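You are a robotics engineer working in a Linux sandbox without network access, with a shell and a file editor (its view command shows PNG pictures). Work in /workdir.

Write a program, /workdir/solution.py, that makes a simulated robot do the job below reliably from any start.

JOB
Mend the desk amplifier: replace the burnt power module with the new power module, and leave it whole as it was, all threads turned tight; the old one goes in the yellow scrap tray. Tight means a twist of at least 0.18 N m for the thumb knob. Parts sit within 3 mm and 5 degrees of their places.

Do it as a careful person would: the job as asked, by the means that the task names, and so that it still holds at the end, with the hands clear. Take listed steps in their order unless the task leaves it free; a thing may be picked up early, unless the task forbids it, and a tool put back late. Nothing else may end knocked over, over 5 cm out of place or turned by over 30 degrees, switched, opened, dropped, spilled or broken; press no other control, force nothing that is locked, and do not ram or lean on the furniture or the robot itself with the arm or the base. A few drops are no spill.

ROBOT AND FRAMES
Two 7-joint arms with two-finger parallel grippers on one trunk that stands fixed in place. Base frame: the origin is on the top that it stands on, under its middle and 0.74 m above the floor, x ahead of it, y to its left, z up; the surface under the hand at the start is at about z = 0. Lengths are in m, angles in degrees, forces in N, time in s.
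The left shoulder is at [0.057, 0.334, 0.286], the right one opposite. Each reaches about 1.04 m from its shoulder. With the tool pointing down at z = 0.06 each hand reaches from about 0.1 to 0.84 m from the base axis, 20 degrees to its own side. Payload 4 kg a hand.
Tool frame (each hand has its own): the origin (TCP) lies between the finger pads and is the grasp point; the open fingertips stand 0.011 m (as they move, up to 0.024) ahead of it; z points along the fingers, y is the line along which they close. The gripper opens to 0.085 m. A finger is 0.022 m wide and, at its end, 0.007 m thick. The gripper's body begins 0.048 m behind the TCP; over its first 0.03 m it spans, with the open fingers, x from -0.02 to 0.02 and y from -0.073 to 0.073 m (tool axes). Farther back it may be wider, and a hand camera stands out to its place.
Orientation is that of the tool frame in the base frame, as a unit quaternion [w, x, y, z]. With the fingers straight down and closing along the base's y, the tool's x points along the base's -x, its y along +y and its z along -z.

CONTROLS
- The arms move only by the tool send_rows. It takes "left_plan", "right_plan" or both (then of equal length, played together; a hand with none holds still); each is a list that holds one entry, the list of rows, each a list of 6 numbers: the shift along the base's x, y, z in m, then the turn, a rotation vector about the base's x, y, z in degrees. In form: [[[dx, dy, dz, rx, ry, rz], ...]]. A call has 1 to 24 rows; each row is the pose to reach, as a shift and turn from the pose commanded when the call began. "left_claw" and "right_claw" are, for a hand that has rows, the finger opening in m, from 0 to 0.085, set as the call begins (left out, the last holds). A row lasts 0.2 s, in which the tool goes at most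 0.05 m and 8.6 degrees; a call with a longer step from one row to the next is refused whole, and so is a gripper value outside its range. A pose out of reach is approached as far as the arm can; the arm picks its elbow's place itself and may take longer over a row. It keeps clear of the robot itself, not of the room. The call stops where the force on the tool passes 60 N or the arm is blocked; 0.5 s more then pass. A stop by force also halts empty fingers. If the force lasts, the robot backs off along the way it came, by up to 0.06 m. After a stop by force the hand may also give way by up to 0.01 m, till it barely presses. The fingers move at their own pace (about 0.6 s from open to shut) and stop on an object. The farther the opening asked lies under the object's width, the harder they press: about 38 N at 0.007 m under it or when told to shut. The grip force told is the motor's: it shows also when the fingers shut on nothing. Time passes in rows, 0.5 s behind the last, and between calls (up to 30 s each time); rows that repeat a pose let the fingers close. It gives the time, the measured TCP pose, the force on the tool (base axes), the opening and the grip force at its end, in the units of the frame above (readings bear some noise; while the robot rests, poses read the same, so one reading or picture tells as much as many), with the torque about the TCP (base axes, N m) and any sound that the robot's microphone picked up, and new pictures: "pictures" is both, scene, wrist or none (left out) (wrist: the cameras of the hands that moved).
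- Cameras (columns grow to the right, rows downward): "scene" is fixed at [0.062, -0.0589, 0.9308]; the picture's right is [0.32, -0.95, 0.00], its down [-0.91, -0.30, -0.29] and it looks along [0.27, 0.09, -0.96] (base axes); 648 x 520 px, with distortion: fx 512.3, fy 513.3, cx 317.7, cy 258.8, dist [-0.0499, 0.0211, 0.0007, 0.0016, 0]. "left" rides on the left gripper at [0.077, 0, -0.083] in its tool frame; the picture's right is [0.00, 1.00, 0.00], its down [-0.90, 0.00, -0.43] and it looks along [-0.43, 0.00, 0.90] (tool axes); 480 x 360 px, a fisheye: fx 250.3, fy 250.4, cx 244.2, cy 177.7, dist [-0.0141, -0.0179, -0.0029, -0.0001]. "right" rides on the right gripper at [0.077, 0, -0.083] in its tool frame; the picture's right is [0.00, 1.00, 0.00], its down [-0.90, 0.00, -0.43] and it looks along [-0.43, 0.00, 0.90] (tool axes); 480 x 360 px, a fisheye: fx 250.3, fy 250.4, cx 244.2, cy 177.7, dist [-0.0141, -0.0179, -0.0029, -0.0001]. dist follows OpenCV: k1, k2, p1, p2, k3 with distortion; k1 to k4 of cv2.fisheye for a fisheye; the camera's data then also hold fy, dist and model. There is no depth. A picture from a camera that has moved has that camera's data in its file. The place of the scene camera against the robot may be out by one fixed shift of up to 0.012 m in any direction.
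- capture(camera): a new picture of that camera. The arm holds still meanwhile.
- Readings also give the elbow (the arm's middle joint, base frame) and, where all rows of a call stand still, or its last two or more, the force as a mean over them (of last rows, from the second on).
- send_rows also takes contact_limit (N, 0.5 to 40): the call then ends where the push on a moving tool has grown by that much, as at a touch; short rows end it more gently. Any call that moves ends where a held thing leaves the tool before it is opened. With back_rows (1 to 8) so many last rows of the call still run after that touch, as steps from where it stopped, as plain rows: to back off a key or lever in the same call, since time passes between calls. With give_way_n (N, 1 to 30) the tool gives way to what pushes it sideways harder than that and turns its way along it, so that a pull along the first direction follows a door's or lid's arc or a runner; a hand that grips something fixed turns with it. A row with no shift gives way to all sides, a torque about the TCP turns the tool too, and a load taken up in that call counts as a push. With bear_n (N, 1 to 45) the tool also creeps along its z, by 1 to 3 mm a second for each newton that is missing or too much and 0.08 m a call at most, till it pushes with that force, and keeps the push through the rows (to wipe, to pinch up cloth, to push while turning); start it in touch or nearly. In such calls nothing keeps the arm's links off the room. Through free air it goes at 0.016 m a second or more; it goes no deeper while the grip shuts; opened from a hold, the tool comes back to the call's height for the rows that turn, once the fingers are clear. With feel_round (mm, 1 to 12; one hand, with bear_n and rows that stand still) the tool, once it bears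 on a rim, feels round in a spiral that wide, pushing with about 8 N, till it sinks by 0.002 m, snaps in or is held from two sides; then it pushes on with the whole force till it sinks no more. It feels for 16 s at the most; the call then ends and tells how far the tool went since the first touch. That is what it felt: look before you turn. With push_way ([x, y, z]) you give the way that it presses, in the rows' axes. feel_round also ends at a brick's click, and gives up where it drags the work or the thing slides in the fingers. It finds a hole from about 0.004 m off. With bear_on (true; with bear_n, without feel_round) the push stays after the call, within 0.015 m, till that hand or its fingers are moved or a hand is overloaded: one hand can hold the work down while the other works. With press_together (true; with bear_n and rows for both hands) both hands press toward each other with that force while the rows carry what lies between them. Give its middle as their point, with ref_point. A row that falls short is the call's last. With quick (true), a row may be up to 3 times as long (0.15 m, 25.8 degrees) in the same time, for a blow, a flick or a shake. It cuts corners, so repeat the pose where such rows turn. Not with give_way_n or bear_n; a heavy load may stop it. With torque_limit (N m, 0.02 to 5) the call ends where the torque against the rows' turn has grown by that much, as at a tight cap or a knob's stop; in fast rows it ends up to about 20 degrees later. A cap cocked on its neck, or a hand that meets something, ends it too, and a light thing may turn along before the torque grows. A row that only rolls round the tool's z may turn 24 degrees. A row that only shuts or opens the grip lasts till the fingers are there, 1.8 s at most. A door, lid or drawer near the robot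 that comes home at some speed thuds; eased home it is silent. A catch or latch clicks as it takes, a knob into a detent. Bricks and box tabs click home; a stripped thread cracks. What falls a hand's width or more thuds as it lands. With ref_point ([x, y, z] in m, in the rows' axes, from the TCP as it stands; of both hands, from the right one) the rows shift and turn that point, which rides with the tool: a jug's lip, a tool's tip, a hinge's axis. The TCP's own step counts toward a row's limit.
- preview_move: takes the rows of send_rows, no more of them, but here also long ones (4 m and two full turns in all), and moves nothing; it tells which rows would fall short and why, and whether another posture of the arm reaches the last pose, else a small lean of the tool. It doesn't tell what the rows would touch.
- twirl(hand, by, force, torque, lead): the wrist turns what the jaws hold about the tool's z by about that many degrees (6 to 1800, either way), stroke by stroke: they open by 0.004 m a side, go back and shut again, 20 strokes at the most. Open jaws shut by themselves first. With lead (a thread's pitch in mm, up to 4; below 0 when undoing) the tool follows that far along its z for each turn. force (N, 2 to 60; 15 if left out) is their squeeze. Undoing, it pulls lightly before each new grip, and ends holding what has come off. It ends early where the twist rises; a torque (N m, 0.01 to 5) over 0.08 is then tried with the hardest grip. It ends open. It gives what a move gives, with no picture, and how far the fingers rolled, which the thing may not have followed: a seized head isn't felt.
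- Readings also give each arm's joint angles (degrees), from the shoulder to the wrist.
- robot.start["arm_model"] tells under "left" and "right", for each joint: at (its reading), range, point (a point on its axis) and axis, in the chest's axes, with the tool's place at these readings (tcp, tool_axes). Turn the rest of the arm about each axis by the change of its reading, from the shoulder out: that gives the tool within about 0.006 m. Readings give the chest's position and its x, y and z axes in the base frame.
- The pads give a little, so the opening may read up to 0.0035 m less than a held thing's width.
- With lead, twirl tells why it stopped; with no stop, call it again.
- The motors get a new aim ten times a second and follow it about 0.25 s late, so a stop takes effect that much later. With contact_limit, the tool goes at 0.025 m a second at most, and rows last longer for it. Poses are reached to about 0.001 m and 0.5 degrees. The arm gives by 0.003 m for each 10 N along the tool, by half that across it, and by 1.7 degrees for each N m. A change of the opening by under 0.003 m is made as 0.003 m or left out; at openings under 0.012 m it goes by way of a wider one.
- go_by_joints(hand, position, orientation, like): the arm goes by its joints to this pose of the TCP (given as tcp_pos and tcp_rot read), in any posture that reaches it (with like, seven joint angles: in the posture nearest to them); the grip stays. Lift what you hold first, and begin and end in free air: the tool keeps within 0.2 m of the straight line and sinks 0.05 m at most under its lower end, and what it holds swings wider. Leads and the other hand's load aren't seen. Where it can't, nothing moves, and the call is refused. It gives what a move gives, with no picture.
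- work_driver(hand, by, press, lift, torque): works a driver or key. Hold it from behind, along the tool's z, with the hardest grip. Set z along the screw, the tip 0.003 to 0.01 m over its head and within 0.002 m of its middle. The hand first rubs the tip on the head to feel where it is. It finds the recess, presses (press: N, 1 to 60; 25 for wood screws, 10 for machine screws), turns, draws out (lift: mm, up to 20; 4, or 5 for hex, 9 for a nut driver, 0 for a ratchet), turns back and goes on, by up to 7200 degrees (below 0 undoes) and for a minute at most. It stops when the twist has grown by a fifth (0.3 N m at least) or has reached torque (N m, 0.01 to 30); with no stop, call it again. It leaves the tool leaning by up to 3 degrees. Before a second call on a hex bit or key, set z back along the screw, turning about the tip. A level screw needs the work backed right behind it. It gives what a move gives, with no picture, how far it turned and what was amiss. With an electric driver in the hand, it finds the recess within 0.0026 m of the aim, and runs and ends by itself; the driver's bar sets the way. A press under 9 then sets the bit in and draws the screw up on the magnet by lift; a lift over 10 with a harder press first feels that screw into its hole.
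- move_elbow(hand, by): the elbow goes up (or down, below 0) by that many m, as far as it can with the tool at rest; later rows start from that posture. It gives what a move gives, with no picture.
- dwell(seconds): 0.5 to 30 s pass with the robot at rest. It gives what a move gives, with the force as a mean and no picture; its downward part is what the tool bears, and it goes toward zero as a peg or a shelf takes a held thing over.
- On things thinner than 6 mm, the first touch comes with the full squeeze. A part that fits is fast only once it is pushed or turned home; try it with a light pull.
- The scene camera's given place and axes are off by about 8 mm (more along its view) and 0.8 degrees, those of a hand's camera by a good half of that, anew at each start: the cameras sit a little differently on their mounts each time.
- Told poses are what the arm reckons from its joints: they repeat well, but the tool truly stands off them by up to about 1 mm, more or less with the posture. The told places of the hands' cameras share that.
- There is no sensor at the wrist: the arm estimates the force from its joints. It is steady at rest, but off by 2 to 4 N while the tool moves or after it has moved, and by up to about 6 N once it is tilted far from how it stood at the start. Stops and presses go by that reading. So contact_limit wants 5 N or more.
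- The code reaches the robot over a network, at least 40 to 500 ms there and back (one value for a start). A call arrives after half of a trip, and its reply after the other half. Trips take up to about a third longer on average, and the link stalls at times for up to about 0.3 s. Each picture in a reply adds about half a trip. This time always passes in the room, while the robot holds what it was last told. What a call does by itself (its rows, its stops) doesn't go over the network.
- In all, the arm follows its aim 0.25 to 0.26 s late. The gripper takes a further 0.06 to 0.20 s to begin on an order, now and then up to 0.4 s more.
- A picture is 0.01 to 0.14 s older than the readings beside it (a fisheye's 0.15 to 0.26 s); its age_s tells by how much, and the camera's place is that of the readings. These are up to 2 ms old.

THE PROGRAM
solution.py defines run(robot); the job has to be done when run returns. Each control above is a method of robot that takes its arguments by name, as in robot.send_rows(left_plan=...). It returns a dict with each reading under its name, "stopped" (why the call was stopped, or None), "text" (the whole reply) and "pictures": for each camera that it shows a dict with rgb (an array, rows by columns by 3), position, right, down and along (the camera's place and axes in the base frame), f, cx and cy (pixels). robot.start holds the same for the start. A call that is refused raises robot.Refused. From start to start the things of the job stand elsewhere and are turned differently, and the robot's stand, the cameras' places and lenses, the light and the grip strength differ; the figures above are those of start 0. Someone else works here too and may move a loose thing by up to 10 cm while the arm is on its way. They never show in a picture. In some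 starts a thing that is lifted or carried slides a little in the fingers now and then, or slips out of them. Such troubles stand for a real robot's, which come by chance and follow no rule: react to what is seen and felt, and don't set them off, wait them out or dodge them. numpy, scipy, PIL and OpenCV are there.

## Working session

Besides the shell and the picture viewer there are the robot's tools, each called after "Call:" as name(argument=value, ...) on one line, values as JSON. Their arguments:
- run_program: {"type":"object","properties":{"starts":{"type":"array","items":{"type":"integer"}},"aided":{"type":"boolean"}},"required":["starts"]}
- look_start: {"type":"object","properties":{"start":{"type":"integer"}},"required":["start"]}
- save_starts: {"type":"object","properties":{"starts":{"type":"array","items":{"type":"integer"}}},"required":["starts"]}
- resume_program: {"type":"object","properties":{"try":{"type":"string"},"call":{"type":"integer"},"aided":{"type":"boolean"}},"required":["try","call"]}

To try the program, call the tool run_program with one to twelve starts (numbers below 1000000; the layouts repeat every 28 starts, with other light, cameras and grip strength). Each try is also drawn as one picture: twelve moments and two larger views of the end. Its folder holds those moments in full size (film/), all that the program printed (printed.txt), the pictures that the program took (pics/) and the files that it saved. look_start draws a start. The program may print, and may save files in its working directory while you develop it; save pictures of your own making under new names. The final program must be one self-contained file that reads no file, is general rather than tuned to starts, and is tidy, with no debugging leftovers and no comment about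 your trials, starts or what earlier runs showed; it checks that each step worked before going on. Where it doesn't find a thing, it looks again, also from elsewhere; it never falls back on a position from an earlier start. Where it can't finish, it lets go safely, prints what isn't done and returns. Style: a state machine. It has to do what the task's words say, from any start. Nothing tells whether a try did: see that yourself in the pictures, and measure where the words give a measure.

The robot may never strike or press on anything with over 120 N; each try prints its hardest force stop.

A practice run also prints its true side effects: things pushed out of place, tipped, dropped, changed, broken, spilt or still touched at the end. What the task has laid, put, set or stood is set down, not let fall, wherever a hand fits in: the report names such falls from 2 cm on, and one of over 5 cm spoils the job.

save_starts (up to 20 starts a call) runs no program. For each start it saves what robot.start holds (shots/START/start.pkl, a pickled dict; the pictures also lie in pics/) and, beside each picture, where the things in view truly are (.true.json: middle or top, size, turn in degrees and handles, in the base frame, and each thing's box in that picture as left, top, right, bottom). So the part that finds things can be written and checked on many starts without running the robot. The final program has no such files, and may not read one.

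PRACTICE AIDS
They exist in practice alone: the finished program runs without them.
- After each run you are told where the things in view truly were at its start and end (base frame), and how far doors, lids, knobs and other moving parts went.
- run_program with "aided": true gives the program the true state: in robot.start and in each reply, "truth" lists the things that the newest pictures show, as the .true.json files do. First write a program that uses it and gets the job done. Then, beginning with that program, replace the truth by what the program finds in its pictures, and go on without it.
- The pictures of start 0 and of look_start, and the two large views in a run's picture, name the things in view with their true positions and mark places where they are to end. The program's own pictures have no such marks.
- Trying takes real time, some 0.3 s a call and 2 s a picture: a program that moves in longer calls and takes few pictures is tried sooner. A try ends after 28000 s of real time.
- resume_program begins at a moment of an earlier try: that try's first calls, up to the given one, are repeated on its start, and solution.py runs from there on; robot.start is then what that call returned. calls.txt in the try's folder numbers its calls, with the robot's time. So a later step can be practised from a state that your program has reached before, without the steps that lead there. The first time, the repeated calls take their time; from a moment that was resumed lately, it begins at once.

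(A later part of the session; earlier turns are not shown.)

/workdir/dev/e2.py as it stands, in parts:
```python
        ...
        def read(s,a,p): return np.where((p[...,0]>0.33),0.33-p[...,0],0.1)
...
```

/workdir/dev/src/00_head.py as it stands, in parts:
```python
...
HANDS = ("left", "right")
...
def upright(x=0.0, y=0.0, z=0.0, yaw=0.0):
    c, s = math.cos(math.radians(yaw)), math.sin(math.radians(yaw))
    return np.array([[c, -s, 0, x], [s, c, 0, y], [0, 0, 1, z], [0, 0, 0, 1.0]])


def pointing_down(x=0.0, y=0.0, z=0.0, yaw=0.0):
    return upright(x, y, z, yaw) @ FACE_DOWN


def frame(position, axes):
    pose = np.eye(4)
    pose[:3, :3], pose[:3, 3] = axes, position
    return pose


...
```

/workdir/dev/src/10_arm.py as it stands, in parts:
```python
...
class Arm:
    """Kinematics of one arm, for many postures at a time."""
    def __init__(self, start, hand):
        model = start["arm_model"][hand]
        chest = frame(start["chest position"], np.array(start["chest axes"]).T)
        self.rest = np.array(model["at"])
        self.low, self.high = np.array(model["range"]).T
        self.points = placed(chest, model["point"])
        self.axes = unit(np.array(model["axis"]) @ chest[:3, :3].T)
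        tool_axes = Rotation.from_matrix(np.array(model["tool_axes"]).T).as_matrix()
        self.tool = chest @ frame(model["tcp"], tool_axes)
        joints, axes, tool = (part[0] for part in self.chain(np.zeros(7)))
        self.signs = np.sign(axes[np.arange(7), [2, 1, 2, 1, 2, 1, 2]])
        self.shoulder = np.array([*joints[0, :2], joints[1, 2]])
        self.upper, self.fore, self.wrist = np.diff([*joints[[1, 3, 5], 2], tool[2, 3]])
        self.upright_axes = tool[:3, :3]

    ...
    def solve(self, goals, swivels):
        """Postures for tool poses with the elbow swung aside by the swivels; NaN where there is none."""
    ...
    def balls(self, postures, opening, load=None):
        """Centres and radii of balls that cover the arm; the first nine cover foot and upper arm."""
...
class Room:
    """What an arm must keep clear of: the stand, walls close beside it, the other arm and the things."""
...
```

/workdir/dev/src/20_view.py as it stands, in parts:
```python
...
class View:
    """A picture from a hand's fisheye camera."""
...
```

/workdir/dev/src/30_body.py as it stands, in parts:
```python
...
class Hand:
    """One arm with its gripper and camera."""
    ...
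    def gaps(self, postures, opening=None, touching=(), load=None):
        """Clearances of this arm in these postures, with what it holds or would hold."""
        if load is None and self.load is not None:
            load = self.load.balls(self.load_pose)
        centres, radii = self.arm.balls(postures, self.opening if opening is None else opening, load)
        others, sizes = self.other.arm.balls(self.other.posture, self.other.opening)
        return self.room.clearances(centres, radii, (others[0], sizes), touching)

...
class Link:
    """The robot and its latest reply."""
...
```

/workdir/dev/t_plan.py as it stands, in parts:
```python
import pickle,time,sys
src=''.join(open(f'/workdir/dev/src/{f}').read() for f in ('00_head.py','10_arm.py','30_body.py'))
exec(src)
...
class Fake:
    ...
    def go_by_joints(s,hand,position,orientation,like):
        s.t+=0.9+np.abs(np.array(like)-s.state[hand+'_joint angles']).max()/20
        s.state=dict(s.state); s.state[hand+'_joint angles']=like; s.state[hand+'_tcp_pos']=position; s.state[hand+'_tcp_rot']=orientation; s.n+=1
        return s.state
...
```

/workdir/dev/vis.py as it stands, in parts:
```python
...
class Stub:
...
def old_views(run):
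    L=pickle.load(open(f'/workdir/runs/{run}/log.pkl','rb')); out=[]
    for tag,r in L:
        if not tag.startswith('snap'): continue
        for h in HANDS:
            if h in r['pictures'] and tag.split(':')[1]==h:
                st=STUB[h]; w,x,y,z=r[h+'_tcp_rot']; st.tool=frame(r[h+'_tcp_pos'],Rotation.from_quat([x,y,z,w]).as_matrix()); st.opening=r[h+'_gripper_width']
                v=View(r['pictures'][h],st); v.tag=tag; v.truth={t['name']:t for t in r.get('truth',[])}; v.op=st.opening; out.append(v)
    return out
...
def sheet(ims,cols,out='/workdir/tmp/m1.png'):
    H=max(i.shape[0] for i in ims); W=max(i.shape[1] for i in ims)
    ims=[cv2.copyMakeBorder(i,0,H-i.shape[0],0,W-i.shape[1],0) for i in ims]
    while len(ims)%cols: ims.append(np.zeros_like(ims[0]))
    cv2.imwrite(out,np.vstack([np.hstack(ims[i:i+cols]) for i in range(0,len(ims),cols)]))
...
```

Call:
run_program(starts=[2,4,7,21,25,13], aided=true)

```text
start 2: the program ran to its end; ended at 49 s after 26 calls; force stops 0; side effects: none; picture: runs/018_start2/film.png
truly, at the start (base frame, m): amplifier case middle [0.207, -0.037, 0.04], turned -9.0 degrees; amplifier lid middle [0.207, -0.036, 0.055], turned -9.0 degrees; new power module middle [0.066, -0.22, 0.018], turned 94.0 degrees; thumb knob middle [0.207, -0.036, 0.075], turned -9.0 degrees; scrap tray top [0.25, 0.195, 0.004], turned -90.0 degrees; leaflet middle [0.463, -0.02, 0.133], turned -98.0 degrees; yellow scrap tray middle [0.25, 0.195, 0.012], turned -90.0 degrees; lid middle [0.42, 0.47, 0.23], turned -70.0 degrees; water bottle middle [0.42, 0.47, 0.127], turned -70.0 degrees
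truly, at the end (base frame, m): amplifier case middle [0.207, -0.037, 0.04], turned -9.0 degrees; amplifier lid middle [0.207, -0.036, 0.055], turned -9.0 degrees; new power module middle [0.066, -0.22, 0.018], turned 94.0 degrees; thumb knob middle [0.207, -0.036, 0.075], turned -9.0 degrees; scrap tray top [0.25, 0.195, 0.004], turned -90.0 degrees; leaflet middle [0.463, -0.02, 0.133], turned -98.0 degrees
left 270 0.097 -0.006
right 0 -inf -inf
right 180 -inf -inf
right 90 -inf -inf
right 270 -inf -inf
module left 180 0.10771296314046605 -0.0019837283877495206 [ 60.  58. -62.  79.  51.  73. 142.]
   REFUSED go_by_joints it found no way there; nothing moved
   REFUSED go_by_joints it found no way there; nothing moved
   REFUSED go_by_joints it found no way there; nothing moved
   REFUSED go_by_joints it found no way there; nothing moved
Traceback (most recent call last):
  File "solution.py", line 678, in run
    try: _run(REC)
         ~~~~^^^^^
  File "solution.py", line 643, in run
    hand=H[h]; hand.other.park(); hand.set_fingers(0.046); hand.travel(q); hand.look()
                                                           ~~~~~~~~~~~^^^
  File "solution.py", line 544, in travel
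    self._leg(self.posture, posture)
    ~~~~~~~~~^^^^^^^^^^^^^^^^^^^^^^^
  File "solution.py", line 565, in _leg
    self._leg((a + b) / 2, b, halvings + 1)
    ~~~~~~~~~^^^^^^^^^^^^^^^^^^^^^^^^^^^^^^
  File "solution.py", line 565, in _leg
    self._leg((a + b) / 2, b, halvings + 1)
    ~~~~~~~~~^^^^^^^^^^^^^^^^^^^^^^^^^^^^^^
  File "solution.py", line 565, in _leg
    self._leg((a + b) / 2, b, halvings + 1)
    ~~~~~~~~~^^^^^^^^^^^^^^^^^^^^^^^^^^^^^^
  File "solution.py", line 558, in _leg
    raise Trouble(f"the {self.name} arm refused a move: {refusal}") from None
<run_path>.Trouble: the left arm refused a move: it found no way there; nothing moved
Traceback (most recent call last):
  File "solution.py", line 678, in run
    try: _run(REC)
         ~~~~^^^^^
  File "solution.py", line 643, in run
    hand=H[h]; hand.other.park(); hand.set_fingers(0.046); hand.travel(q); hand.look()
                                                           ~~~~~~~~~~~^^^
  File "solution.py", line 544, in travel
    self._leg(self.posture, posture)
    ~~~~~~~~~^^^^^^^^^^^^^^^^^^^^^^^
  File "solution.py", line 565, in _leg
    self._leg((a + b) / 2, b, halvings + 1)
    ~~~~~~~~~^^^^^^^^^^^^^^^^^^^^^^^^^^^^^^
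  File "solution.py", line 565, in _leg
    self._leg((a + b) / 2, b, halvings + 1)
    ~~~~~~~~~^^^^^^^^^^^^^^^^^^^^^^^^^^^^^^
  File "solution.py", line 565, in _leg
    self._leg((a + b) / 2, b, halvings + 1)
    ~~~~~~~~~^^^^^^^^^^^^^^^^^^^^^^^^^^^^^^
  File "solution.py", line 558, in _leg
    raise Trouble(f"the {self.name} arm refused a move: {refusal}") from None
<run_path>.Trouble: the left arm refused a move: it found no way there; nothing moved

calls 27 clock 48.9 real 57

start 4: the program ran to its end; ended at 54 s after 23 calls; force stops 0; side effects: none; picture: runs/018_start4/film.png
truly, at the start (base frame, m): amplifier case middle [0.22, -0.094, 0.04], turned -57.0 degrees; amplifier lid middle [0.221, -0.093, 0.055], turned -57.0 degrees; new power module middle [0.076, -0.2, 0.018], turned 151.0 degrees; thumb knob middle [0.221, -0.093, 0.075], turned -57.0 degrees; scrap tray top [0.25, 0.195, 0.004], turned -90.0 degrees; leaflet middle [0.439, -0.07, 0.133], turned -89.0 degrees; yellow scrap tray middle [0.25, 0.195, 0.012], turned -90.0 degrees
truly, at the end (base frame, m): amplifier case middle [0.22, -0.094, 0.04], turned -57.0 degrees; amplifier lid middle [0.221, -0.093, 0.055], turned -57.0 degrees; new power module middle [0.076, -0.2, 0.018], turned 151.0 degrees; thumb knob middle [0.221, -0.093, 0.075], turned -57.0 degrees; leaflet middle [0.439, -0.07, 0.133], turned -89.0 degrees; yellow scrap tray middle [0.25, 0.195, 0.012], turned -90.0 degrees
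survey 0.2 0.06331586198558681 [ 68.   6.   0.  94.  -0.  80. 112.]
calib 0.2 0.04699999999998834 [ 69.  30.   0. 100.  -0.  50. 111.]
left 0 0.178 0.019
left 180 0.178 0.022
left 90 0.180 0.025
left 270 0.097 -0.007
right 0 -inf -inf
right 180 -inf -inf
right 90 -inf -inf
right 270 -inf -inf
module left 180 0.17797450668555334 0.02242905214011082 [ 88.  40.   0.  85.  -0.  55. 121.]
posture [ 85.6  43.2  -3.6  87.2   3.3  49.8 118.4] [0.087, 0.0431, 0.5929]
every row is in reach
calls 24 clock 52.8 real 68

start 7: the program ran to its end; ended at 65 s after 26 calls; force stops 0; side effects: none; picture: runs/018_start7/film.png
truly, at the start (base frame, m): amplifier case middle [0.193, 0.08, 0.04], turned 80.0 degrees; amplifier lid middle [0.192, 0.08, 0.055], turned 80.0 degrees; new power module middle [0.221, 0.289, 0.018], turned 118.0 degrees; thumb knob middle [0.192, 0.08, 0.075], turned 80.0 degrees; scrap tray top [0.05, -0.195, 0.004], turned 90.0 degrees
truly, at the end (base frame, m): amplifier case middle [0.193, 0.08, 0.04], turned 80.0 degrees; amplifier lid middle [0.192, 0.08, 0.055], turned 80.0 degrees; new power module middle [0.221, 0.289, 0.018], turned 118.0 degrees; thumb knob middle [0.192, 0.08, 0.075], turned 80.0 degrees; scrap tray top [0.05, -0.195, 0.004], turned 90.0 degrees
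survey 0.2 0.06330462004735182 [ 68.   6.   0.  94.  -0.  80. 112.]
calib 0.2 0.04699999999980607 [ 62.  12.   0. 130.  -0.  38. 118.]
left 0 -inf -inf
left 180 -inf -inf
left 90 -inf -inf
left 270 -inf -inf
right 0 0.139 0.006
right 180 0.139 0.006
right 90 0.139 0.006
right 270 0.105 0.006
module right 180 0.13911587360780428 0.005729073773091328 [ 98.  66.  67.  55. -57.  86.  70.]
posture [ 96.8  66.5  60.4  57.6 -53.8  80.2  69.2] [0.023, 0.0561, 0.4487]
every row is in reach
calls 27 clock 64.3 real 73

start 21: the program ran to its end; ended at 74 s after 28 calls; force stops 0; side effects: none; picture: runs/018_start21/film.png
truly, at the start (base frame, m): amplifier case middle [0.215, -0.047, 0.04], turned 77.0 degrees; amplifier lid middle [0.214, -0.046, 0.055], turned 77.0 degrees; new power module middle [-0.002, 0.095, 0.018], turned 103.0 degrees; thumb knob middle [0.214, -0.046, 0.075], turned 77.0 degrees; scrap tray top [0.05, -0.195, 0.004], turned 90.0 degrees
truly, at the end (base frame, m): amplifier case middle [0.215, -0.047, 0.04], turned 77.0 degrees; amplifier lid middle [0.214, -0.046, 0.055], turned 77.0 degrees; new power module middle [-0.002, 0.095, 0.018], turned 103.0 degrees; thumb knob middle [0.214, -0.046, 0.075], turned 77.0 degrees; scrap tray top [0.05, -0.195, 0.004], turned 90.0 degrees; leaflet middle [-0.228, -0.057, 0.133], turned 83.0 degrees; yellow scrap tray middle [0.05, -0.195, 0.012], turned 90.0 degrees
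survey 0.2 0.06331184059479403 [ 68.   6.   0.  94.  -0.  80. 112.]
calib 0.2 0.04699999999711453 [ 68.  25.   0. 109.   0.  46. 112.]
left 0 0.036 -0.016
left 180 0.129 0.008
left 90 0.097 0.001
left 270 0.104 0.001
right 0 0.036 -0.018
right 180 0.150 0.008
right 90 0.125 0.001
right 270 0.125 0.001
module right 180 0.15001975103080123 0.007618574121912882 [ 98.  30.   0. 106.  -0.  44.   5.]
posture [ 96.4  33.9  -1.9 107.3   2.   38.9   3.8] [0.0391, -0.0971, 0.635]
every row is in reach
calls 29 clock 73.1 real 82

start 25: the program ran to its end; ended at 48 s after 25 calls; force stops 0; side effects: none; picture: runs/018_start25/film.png
truly, at the start (base frame, m): amplifier case middle [0.193, -0.02, 0.04], turned -68.0 degrees; amplifier lid middle [0.194, -0.02, 0.055], turned -68.0 degrees; new power module middle [0.17, -0.311, 0.018], turned -96.0 degrees; thumb knob middle [0.194, -0.02, 0.075], turned -68.0 degrees; scrap tray top [0.25, 0.195, 0.004], turned -90.0 degrees; leaflet middle [0.471, 0.006, 0.133], turned -75.0 degrees; yellow scrap tray middle [0.25, 0.195, 0.012], turned -90.0 degrees; lid middle [0.42, 0.47, 0.23], turned -70.0 degrees
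truly, at the end (base frame, m): amplifier case middle [0.193, -0.02, 0.04], turned -68.0 degrees; amplifier lid middle [0.194, -0.02, 0.055], turned -68.0 degrees; new power module middle [0.17, -0.311, 0.018], turned -96.0 degrees; thumb knob middle [0.194, -0.02, 0.075], turned -68.0 degrees; scrap tray top [0.25, 0.195, 0.004], turned -90.0 degrees; leaflet middle [0.471, 0.006, 0.133], turned -75.0 degrees
 -0.037
left 270 0.107 -0.003
right 0 -inf -inf
right 180 -inf -inf
right 90 -inf -inf
right 270 -inf -inf
module left 180 0.09087421123924415 -0.006189322982887026 [80. 56. -0. 51.  0. 73. 16.]
   REFUSED go_by_joints it found no way there; nothing moved
   REFUSED go_by_joints it found no way there; nothing moved
   REFUSED go_by_joints it found no way there; nothing moved
   REFUSED go_by_joints it found no way there; nothing moved
Traceback (most recent call last):
  File "solution.py", line 678, in run
    try: _run(REC)
         ~~~~^^^^^
  File "solution.py", line 643, in run
    hand=H[h]; hand.other.park(); hand.set_fingers(0.046); hand.travel(q); hand.look()
                                                           ~~~~~~~~~~~^^^
  File "solution.py", line 544, in travel
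    self._leg(self.posture, posture)
    ~~~~~~~~~^^^^^^^^^^^^^^^^^^^^^^^
  File "solution.py", line 565, in _leg
    self._leg((a + b) / 2, b, halvings + 1)
    ~~~~~~~~~^^^^^^^^^^^^^^^^^^^^^^^^^^^^^^
  File "solution.py", line 565, in _leg
    self._leg((a + b) / 2, b, halvings + 1)
    ~~~~~~~~~^^^^^^^^^^^^^^^^^^^^^^^^^^^^^^
  File "solution.py", line 565, in _leg
    self._leg((a + b) / 2, b, halvings + 1)
    ~~~~~~~~~^^^^^^^^^^^^^^^^^^^^^^^^^^^^^^
  File "solution.py", line 558, in _leg
    raise Trouble(f"the {self.name} arm refused a move: {refusal}") from None
<run_path>.Trouble: the left arm refused a move: it found no way there; nothing moved
Traceback (most recent call last):
  File "solution.py", line 678, in run
    try: _run(REC)
         ~~~~^^^^^
  File "solution.py", line 643, in run
    hand=H[h]; hand.other.park(); hand.set_fingers(0.046); hand.travel(q); hand.look()
                                                           ~~~~~~~~~~~^^^
  File "solution.py", line 544, in travel
    self._leg(self.posture, posture)
    ~~~~~~~~~^^^^^^^^^^^^^^^^^^^^^^^
  File "solution.py", line 565, in _leg
    self._leg((a + b) / 2, b, halvings + 1)
    ~~~~~~~~~^^^^^^^^^^^^^^^^^^^^^^^^^^^^^^
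  File "solution.py", line 565, in _leg
    self._leg((a + b) / 2, b, halvings + 1)
    ~~~~~~~~~^^^^^^^^^^^^^^^^^^^^^^^^^^^^^^
  File "solution.py", line 565, in _leg
    self._leg((a + b) / 2, b, halvings + 1)
    ~~~~~~~~~^^^^^^^^^^^^^^^^^^^^^^^^^^^^^^
  File "solution.py", line 558, in _leg
    raise Trouble(f"the {self.name} arm refused a move: {refusal}") from None
<run_path>.Trouble: the left arm refused a move: it found no way there; nothing moved

calls 26 clock 48.2 real 57

start 13: the program ran to its end; ended at 56 s after 23 calls; force stops 0; side effects: none; picture: runs/018_start13/film.png
truly, at the start (base frame, m): amplifier case middle [0.237, -0.029, 0.04], turned -123.0 degrees; amplifier lid middle [0.237, -0.029, 0.055], turned -123.0 degrees; new power module middle [0.178, -0.257, 0.018], turned -136.0 degrees; thumb knob middle [0.237, -0.029, 0.075], turned -123.0 degrees; scrap tray top [0.25, 0.195, 0.004], turned -90.0 degrees; leaflet middle [0.528, 0.029, 0.133], turned -79.0 degrees; lid middle [0.42, 0.47, 0.23], turned -70.0 degrees; yellow scrap tray middle [0.25, 0.195, 0.012], turned -90.0 degrees; water bottle middle [0.42, 0.47, 0.127], turned -70.0 degrees
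truly, at the end (base frame, m): amplifier case middle [0.237, -0.029, 0.04], turned -123.0 degrees; amplifier lid middle [0.237, -0.029, 0.055], turned -123.0 degrees; new power module middle [0.178, -0.257, 0.018], turned -136.0 degrees; leaflet middle [0.528, 0.029, 0.133], turned -79.0 degrees
survey 0.2 0.06332900927323637 [ 68.   6.   0.  94.  -0.  80. 112.]
calib 0.2 0.04700000000000003 [ 64.  25.   0. 110.  -0.  46. 116.]
left 0 0.182 0.025
left 180 0.084 -0.009
left 90 0.176 0.022
left 270 0.177 0.022
right 0 -inf -inf
right 180 -inf -inf
right 90 -inf -inf
right 270 -inf -inf
module left 0 0.18155165811683427 0.025203027941491398 [  79.   48.   -0.   68.    0.   63. -123.]
posture [  78.8   50.7    0.3   70.2   -0.3   58.9 -122.8] [0.1291, 0.0122, 0.5519]
every row is in reach
calls 24 clock 55.7 real 65
```

```bash
cd /workdir; ls runs | tail -8
```

```text
016_start0
017_start0
018_start13
018_start2
018_start21
018_start25
018_start4
018_start7
```

```bash
cd /workdir; cat > dev/t2.py <<'E'
import pickle,time,sys
src=''.join(open(f'/workdir/dev/src/{f}').read() for f in ('00_head.py','10_arm.py','30_body.py'))
exec(src)
np.set_printoptions(precision=3,suppress=True,linewidth=200)
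for k in (2,25,7,21,4):
    L=pickle.load(open(f'runs/018_start{k}/log.pkl','rb')); st=L[0]['rep']; A={h:Arm(st,h) for h in HANDS}
    print('start',k); cur=st
    for i,e in enumerate(L):
        if e['call']=='go_by_joints' and e['tag']=='module':
            h=e['kw']['hand']; o='left' if h=='right' else 'right'
            c,r=A[h].balls(np.array(e['kw']['like']),cur[h+'_gripper_width']); c2,r2=A[o].balls(np.array(cur[o+'_joint angles']),0.085)
            D=np.linalg.norm(c[0][9:,None]-c2[0],axis=2)-r[9:,None]-r2; a,b=np.unravel_index(D.argmin(),D.shape)
            mast=[]
            for p,q,rad in Room.MAST:
                way=np.subtract(q,p); sh=np.clip((c[0][9:]-p)@way/(way@way),0,1); d=np.linalg.norm(c[0][9:]-p-sh[:,None]*way,axis=1)-rad-r[9:]; mast.append((round(d.min(),3),int(d.argmin()+9)))
            print('  ',i,h,'REF' if 'refused' in e['rep'] else 'ok ',np.round(e['kw']['position'],3),np.round(e['kw']['like']),'other %.3f'%D.min(),a+9,b,'mast',[(float(a),b) for a,b in mast])
        if 'clock' in e['rep']: cur=e['rep']
E
python3 dev/t2.py; cat runs/018_start2/calls.txt | tail -14
```

```text
start 2
   19 left ok  [ 0.166 -0.165  0.147] [ 52.  43. -44.  87.  33.  63. 112.] other 0.078 25 5 mast [(0.176, 20), (0.145, 20), (0.126, 20), (0.308, 10)]
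   20 left REF [ 0.07  -0.22   0.116] [ 60.  58. -62.  79.  51.  73. 142.] other -0.002 22 4 mast [(0.152, 20), (0.133, 20), (0.115, 20), (0.325, 12)]
   21 left ok  [ 0.117 -0.193  0.13 ] [ 56.  51. -53.  83.  42.  68. 127.] other 0.047 25 4 mast [(0.157, 20), (0.132, 20), (0.112, 20), (0.316, 11)]
   22 left REF [ 0.07  -0.22   0.116] [ 60.  58. -62.  79.  51.  73. 142.] other -0.002 22 4 mast [(0.152, 20), (0.133, 20), (0.115, 20), (0.325, 12)]
   23 left ok  [ 0.093 -0.207  0.123] [ 58.  55. -57.  81.  47.  71. 134.] other 0.022 22 4 mast [(0.153, 20), (0.131, 20), (0.111, 20), (0.321, 11)]
   24 left REF [ 0.07  -0.22   0.116] [ 60.  58. -62.  79.  51.  73. 142.] other -0.002 22 4 mast [(0.152, 20), (0.133, 20), (0.115, 20), (0.325, 12)]
   25 left ok  [ 0.082 -0.213  0.119] [ 59.  56. -60.  80.  49.  72. 138.] other 0.009 22 4 mast [(0.152, 20), (0.132, 20), (0.113, 20), (0.323, 12)]
   26 left REF [ 0.07  -0.22   0.116] [ 60.  58. -62.  79.  51.  73. 142.] other -0.002 22 4 mast [(0.152, 20), (0.133, 20), (0.115, 20), (0.325, 12)]
start 25
   19 left REF [ 0.166 -0.311  0.116] [80. 56. -0. 51.  0. 73. 16.] other -0.006 31 5 mast [(0.283, 34), (0.265, 22), (0.121, 10), (0.231, 10)]
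   20 left ok  [ 0.199 -0.184  0.137] [75. 39.  0. 83. -0. 58. 53.] other 0.051 20 5 mast [(0.197, 34), (0.161, 34), (0.163, 10), (0.199, 10)]
   21 left REF [ 0.166 -0.311  0.116] [80. 56. -0. 51.  0. 73. 16.] other -0.006 31 5 mast [(0.283, 34), (0.265, 22), (0.121, 10), (0.231, 10)]
   22 left ok  [ 0.187 -0.253  0.129] [78. 48.  0. 67. -0. 65. 34.] other 0.005 31 5 mast [(0.239, 34), (0.217, 34), (0.141, 10), (0.21, 10)]
   23 left REF [ 0.166 -0.311  0.116] [80. 56. -0. 51.  0. 73. 16.] other -0.006 31 5 mast [(0.283, 34), (0.265, 22), (0.121, 10), (0.231, 10)]
   24 left ok  [ 0.177 -0.283  0.123] [79. 52.  0. 59. -0. 69. 25.] other -0.007 31 5 mast [(0.261, 34), (0.245, 34), (0.131, 10), (0.219, 10)]
   25 left REF [ 0.166 -0.311  0.116] [80. 56. -0. 51.  0. 73. 16.] other -0.006 31 5 mast [(0.283, 34), (0.265, 22), (0.121, 10), (0.231, 10)]
start 7
   18 left ok  [0.294 0.05  0.213] [ 43.  14.  -9. 109.   3.  57. -90.] other 0.308 15 20 mast [(0.264, 27), (0.212, 27), (0.254, 22), (0.269, 10)]
   19 left ok  [0.385 0.317 0.759] [  2. -25.   0.  70.   0.  70. -90.] other 0.497 22 20 mast [(0.541, 9), (0.523, 9), (0.245, 10), (0.223, 10)]
   21 right ok  [0.361 0.023 0.339] [ 56.  21.  10.  75.  -3.  85. 106.] other 0.229 15 22 mast [(0.386, 29), (0.332, 29), (0.252, 10), (0.246, 10)]
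   22 right ok  [0.225 0.291 0.116] [ 98.  66.  67.  55. -57.  86.  70.] other 0.030 23 5 mast [(0.267, 9), (0.247, 9), (0.016, 10), (0.22, 10)]
start 21
   19 left ok  [0.332 0.1   0.307] [41.  7.  1. 99. -0. 74. 89.] other 0.316 15 20 mast [(0.352, 37), (0.303, 37), (0.287, 10), (0.269, 10)]
   20 left ok  [0.385 0.318 0.759] [  2. -25.   0.  70.   0.  70.  89.] other 0.463 20 31 mast [(0.541, 9), (0.523, 9), (0.245, 10), (0.223, 10)]
   22 right ok  [ 0.449 -0.013  0.476] [32.  1. -7. 85. -0. 58. 81.] other 0.270 31 20 mast [(0.528, 26), (0.477, 26), (0.294, 10), (0.272, 10)]
   23 right ok  [0.179 0.131 0.17 ] [ 61.  27. -14. 100.  -2.  47.  23.] other 0.100 20 5 mast [(0.171, 27), (0.133, 27), (0.157, 25), (0.236, 10)]
   24 right ok  [0.002 0.096 0.116] [ 98.  30.   0. 106.  -0.  44.   5.] other 0.100 31 5 mast [(0.048, 27), (0.049, 27), (0.015, 22), (0.118, 10)]
start 4
   19 left ok  [ 0.078 -0.197  0.116] [ 88.  40.   0.  85.  -0.  55. 121.] other 0.025 25 4 mast [(0.144, 37), (0.13, 34), (0.099, 11), (0.147, 10)]
9 21.5 s capture
10 26.9 s go_by_joints
11 27.0 s capture
12 29.6 s go_by_joints
13 29.7 s capture
14 35.1 s go_by_joints
15 35.2 s capture
16 40.6 s go_by_joints
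17 40.7 s capture
18 42.0 s send_rows
19 44.8 s go_by_joints
20 46.5 s go_by_joints
21 47.8 s go_by_joints
22 48.9 s go_by_joints
```

View /workdir/runs/018_start7/film.png

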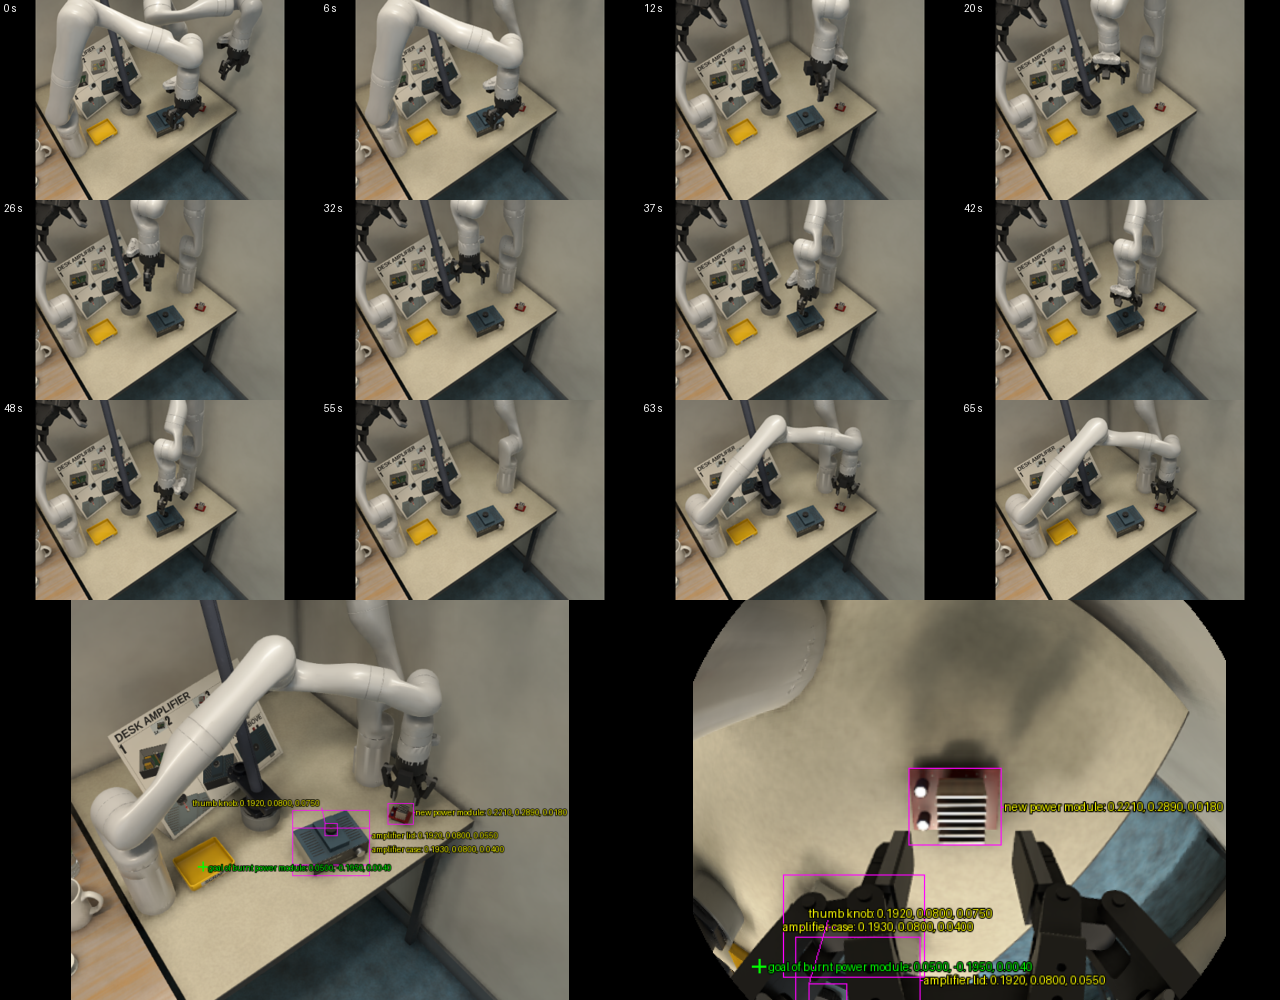

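```bash
cd /workdir; cat > dev/t2.py <<'E'
import pickle,time,sys
src=''.join(open(f'/workdir/dev/src/{f}').read() for f in ('00_head.py','10_arm.py','30_body.py'))
exec(src)
np.set_printoptions(precision=3,suppress=True,linewidth=200)
L=pickle.load(open(f'runs/018_start7/log.pkl','rb')); st=L[0]['rep']
class R: start=st
link=Link(R); room=Room(); H={h:Hand(link,room,h) for h in HANDS}
H['left'].other=H['right']; H['right'].other=H['left']
link.reply=L[16]['rep']; print(L[16]['call'],link.reply.get('left_joint angles'))
link.reply=L[20]['rep']
g=upright(0.221,0.289,0,118)@pointing_down(0,-0.004,0.046,180)
q=H['right'].arm.solve(g,Hand.SWIVELS); print(np.c_[q,H['right'].gaps(np.nan_to_num(q),0.046)])
E
python3 dev/t2.py
```

```text
go_by_joints [62.5, 12.1, 0.9, 130.0, -0.5, 37.8, -89.5]
[[ 54.246  73.61  -64.147  56.227  61.582  78.994  14.083   0.065   0.321   0.046   0.036  -0.244]
 [ 56.192  70.025 -54.383  56.358  52.433  74.548  17.184   0.065   0.323   0.046   0.036  -0.244]
 [ 58.816  66.782 -44.247  56.536  42.822  70.619  21.06    0.065   0.325   0.046   0.036  -0.244]
 [ 62.099  63.999 -33.7    56.762  32.706  67.347  25.69    0.065   0.328   0.046   0.036  -0.244]
 [ 65.982  61.792 -22.752  57.031  22.111  64.875  30.995   0.065   0.333   0.046   0.036  -0.244]
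 [ 70.35   60.271 -11.474  57.337  11.146  63.331  36.826   0.065   0.338   0.046   0.036  -0.244]
 [ 75.031  59.522   0.007  57.665  -0.006  62.811  42.953   0.065   0.344   0.046   0.036  -0.244]
 [ 79.809  59.594  11.526  57.999 -11.115  63.355  49.097   0.065   0.35    0.046   0.036  -0.244]
 [ 84.452  60.49   22.913  58.32  -21.961  64.943  54.978   0.065   0.357   0.046   0.036  -0.244]
 [ 88.75   62.174  34.024  58.613 -32.381  67.503  60.358   0.065   0.364   0.046   0.036  -0.244]
 [ 92.536  64.57   44.768  58.865 -42.291  70.923  65.07    0.065   0.371   0.046   0.036  -0.244]
 [ 95.695  67.578  55.106  59.072 -51.686  75.071  69.015   0.065   0.377   0.026   0.036  -0.244]
 [ 98.162  71.081  65.053  59.229 -60.624  79.805  72.146   0.065   0.383   0.008   0.036  -0.244]]
```

```bash
cd /workdir; cat >> dev/vis.py <<'E'
def log_views(run):
    L=pickle.load(open(f'/workdir/runs/{run}/log.pkl','rb')); out=[]; cur=None; hands={h:Stub(h) for h in HANDS}; truth={}
    for i,e in enumerate(L):
        r=e['rep']
        if 'left_tcp_pos' in r: cur=r
        truth={**truth,**{t['name']:t for t in r.get('truth') or []}}
        if e['call']=='capture':
            h=e['kw']['camera']
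            if h not in HANDS: continue
            st=hands[h]; w,x,y,z=cur[h+'_tcp_rot']; st.tool=frame(cur[h+'_tcp_pos'],Rotation.from_quat([x,y,z,w]).as_matrix()); st.opening=cur[h+'_gripper_width']
            p=dict(r['pictures'][h]); p['rgb']=cv2.imdecode(p['png'],1)
            v=View(p,st); v.tag=e['tag']; v.truth=truth; v.op=st.opening; v.call=i; out.append(v)
    return out
def bgr(v): return v.rgb[...,::-1].clip(0,255).astype(np.uint8).copy()
E
python3 - <<'E'
exec(open('/workdir/dev/vis.py').read())
ims=[]
for k in (2,4,7,13,21,25):
    V=log_views(f'018_start{k}')
    ims+=[cv2.resize(bgr(v),None,fx=0.8,fy=0.8,interpolation=cv2.INTER_AREA) for v in V[:4]+V[5:6]]
sheet(ims,5)
E
```

```text
(no output)
```

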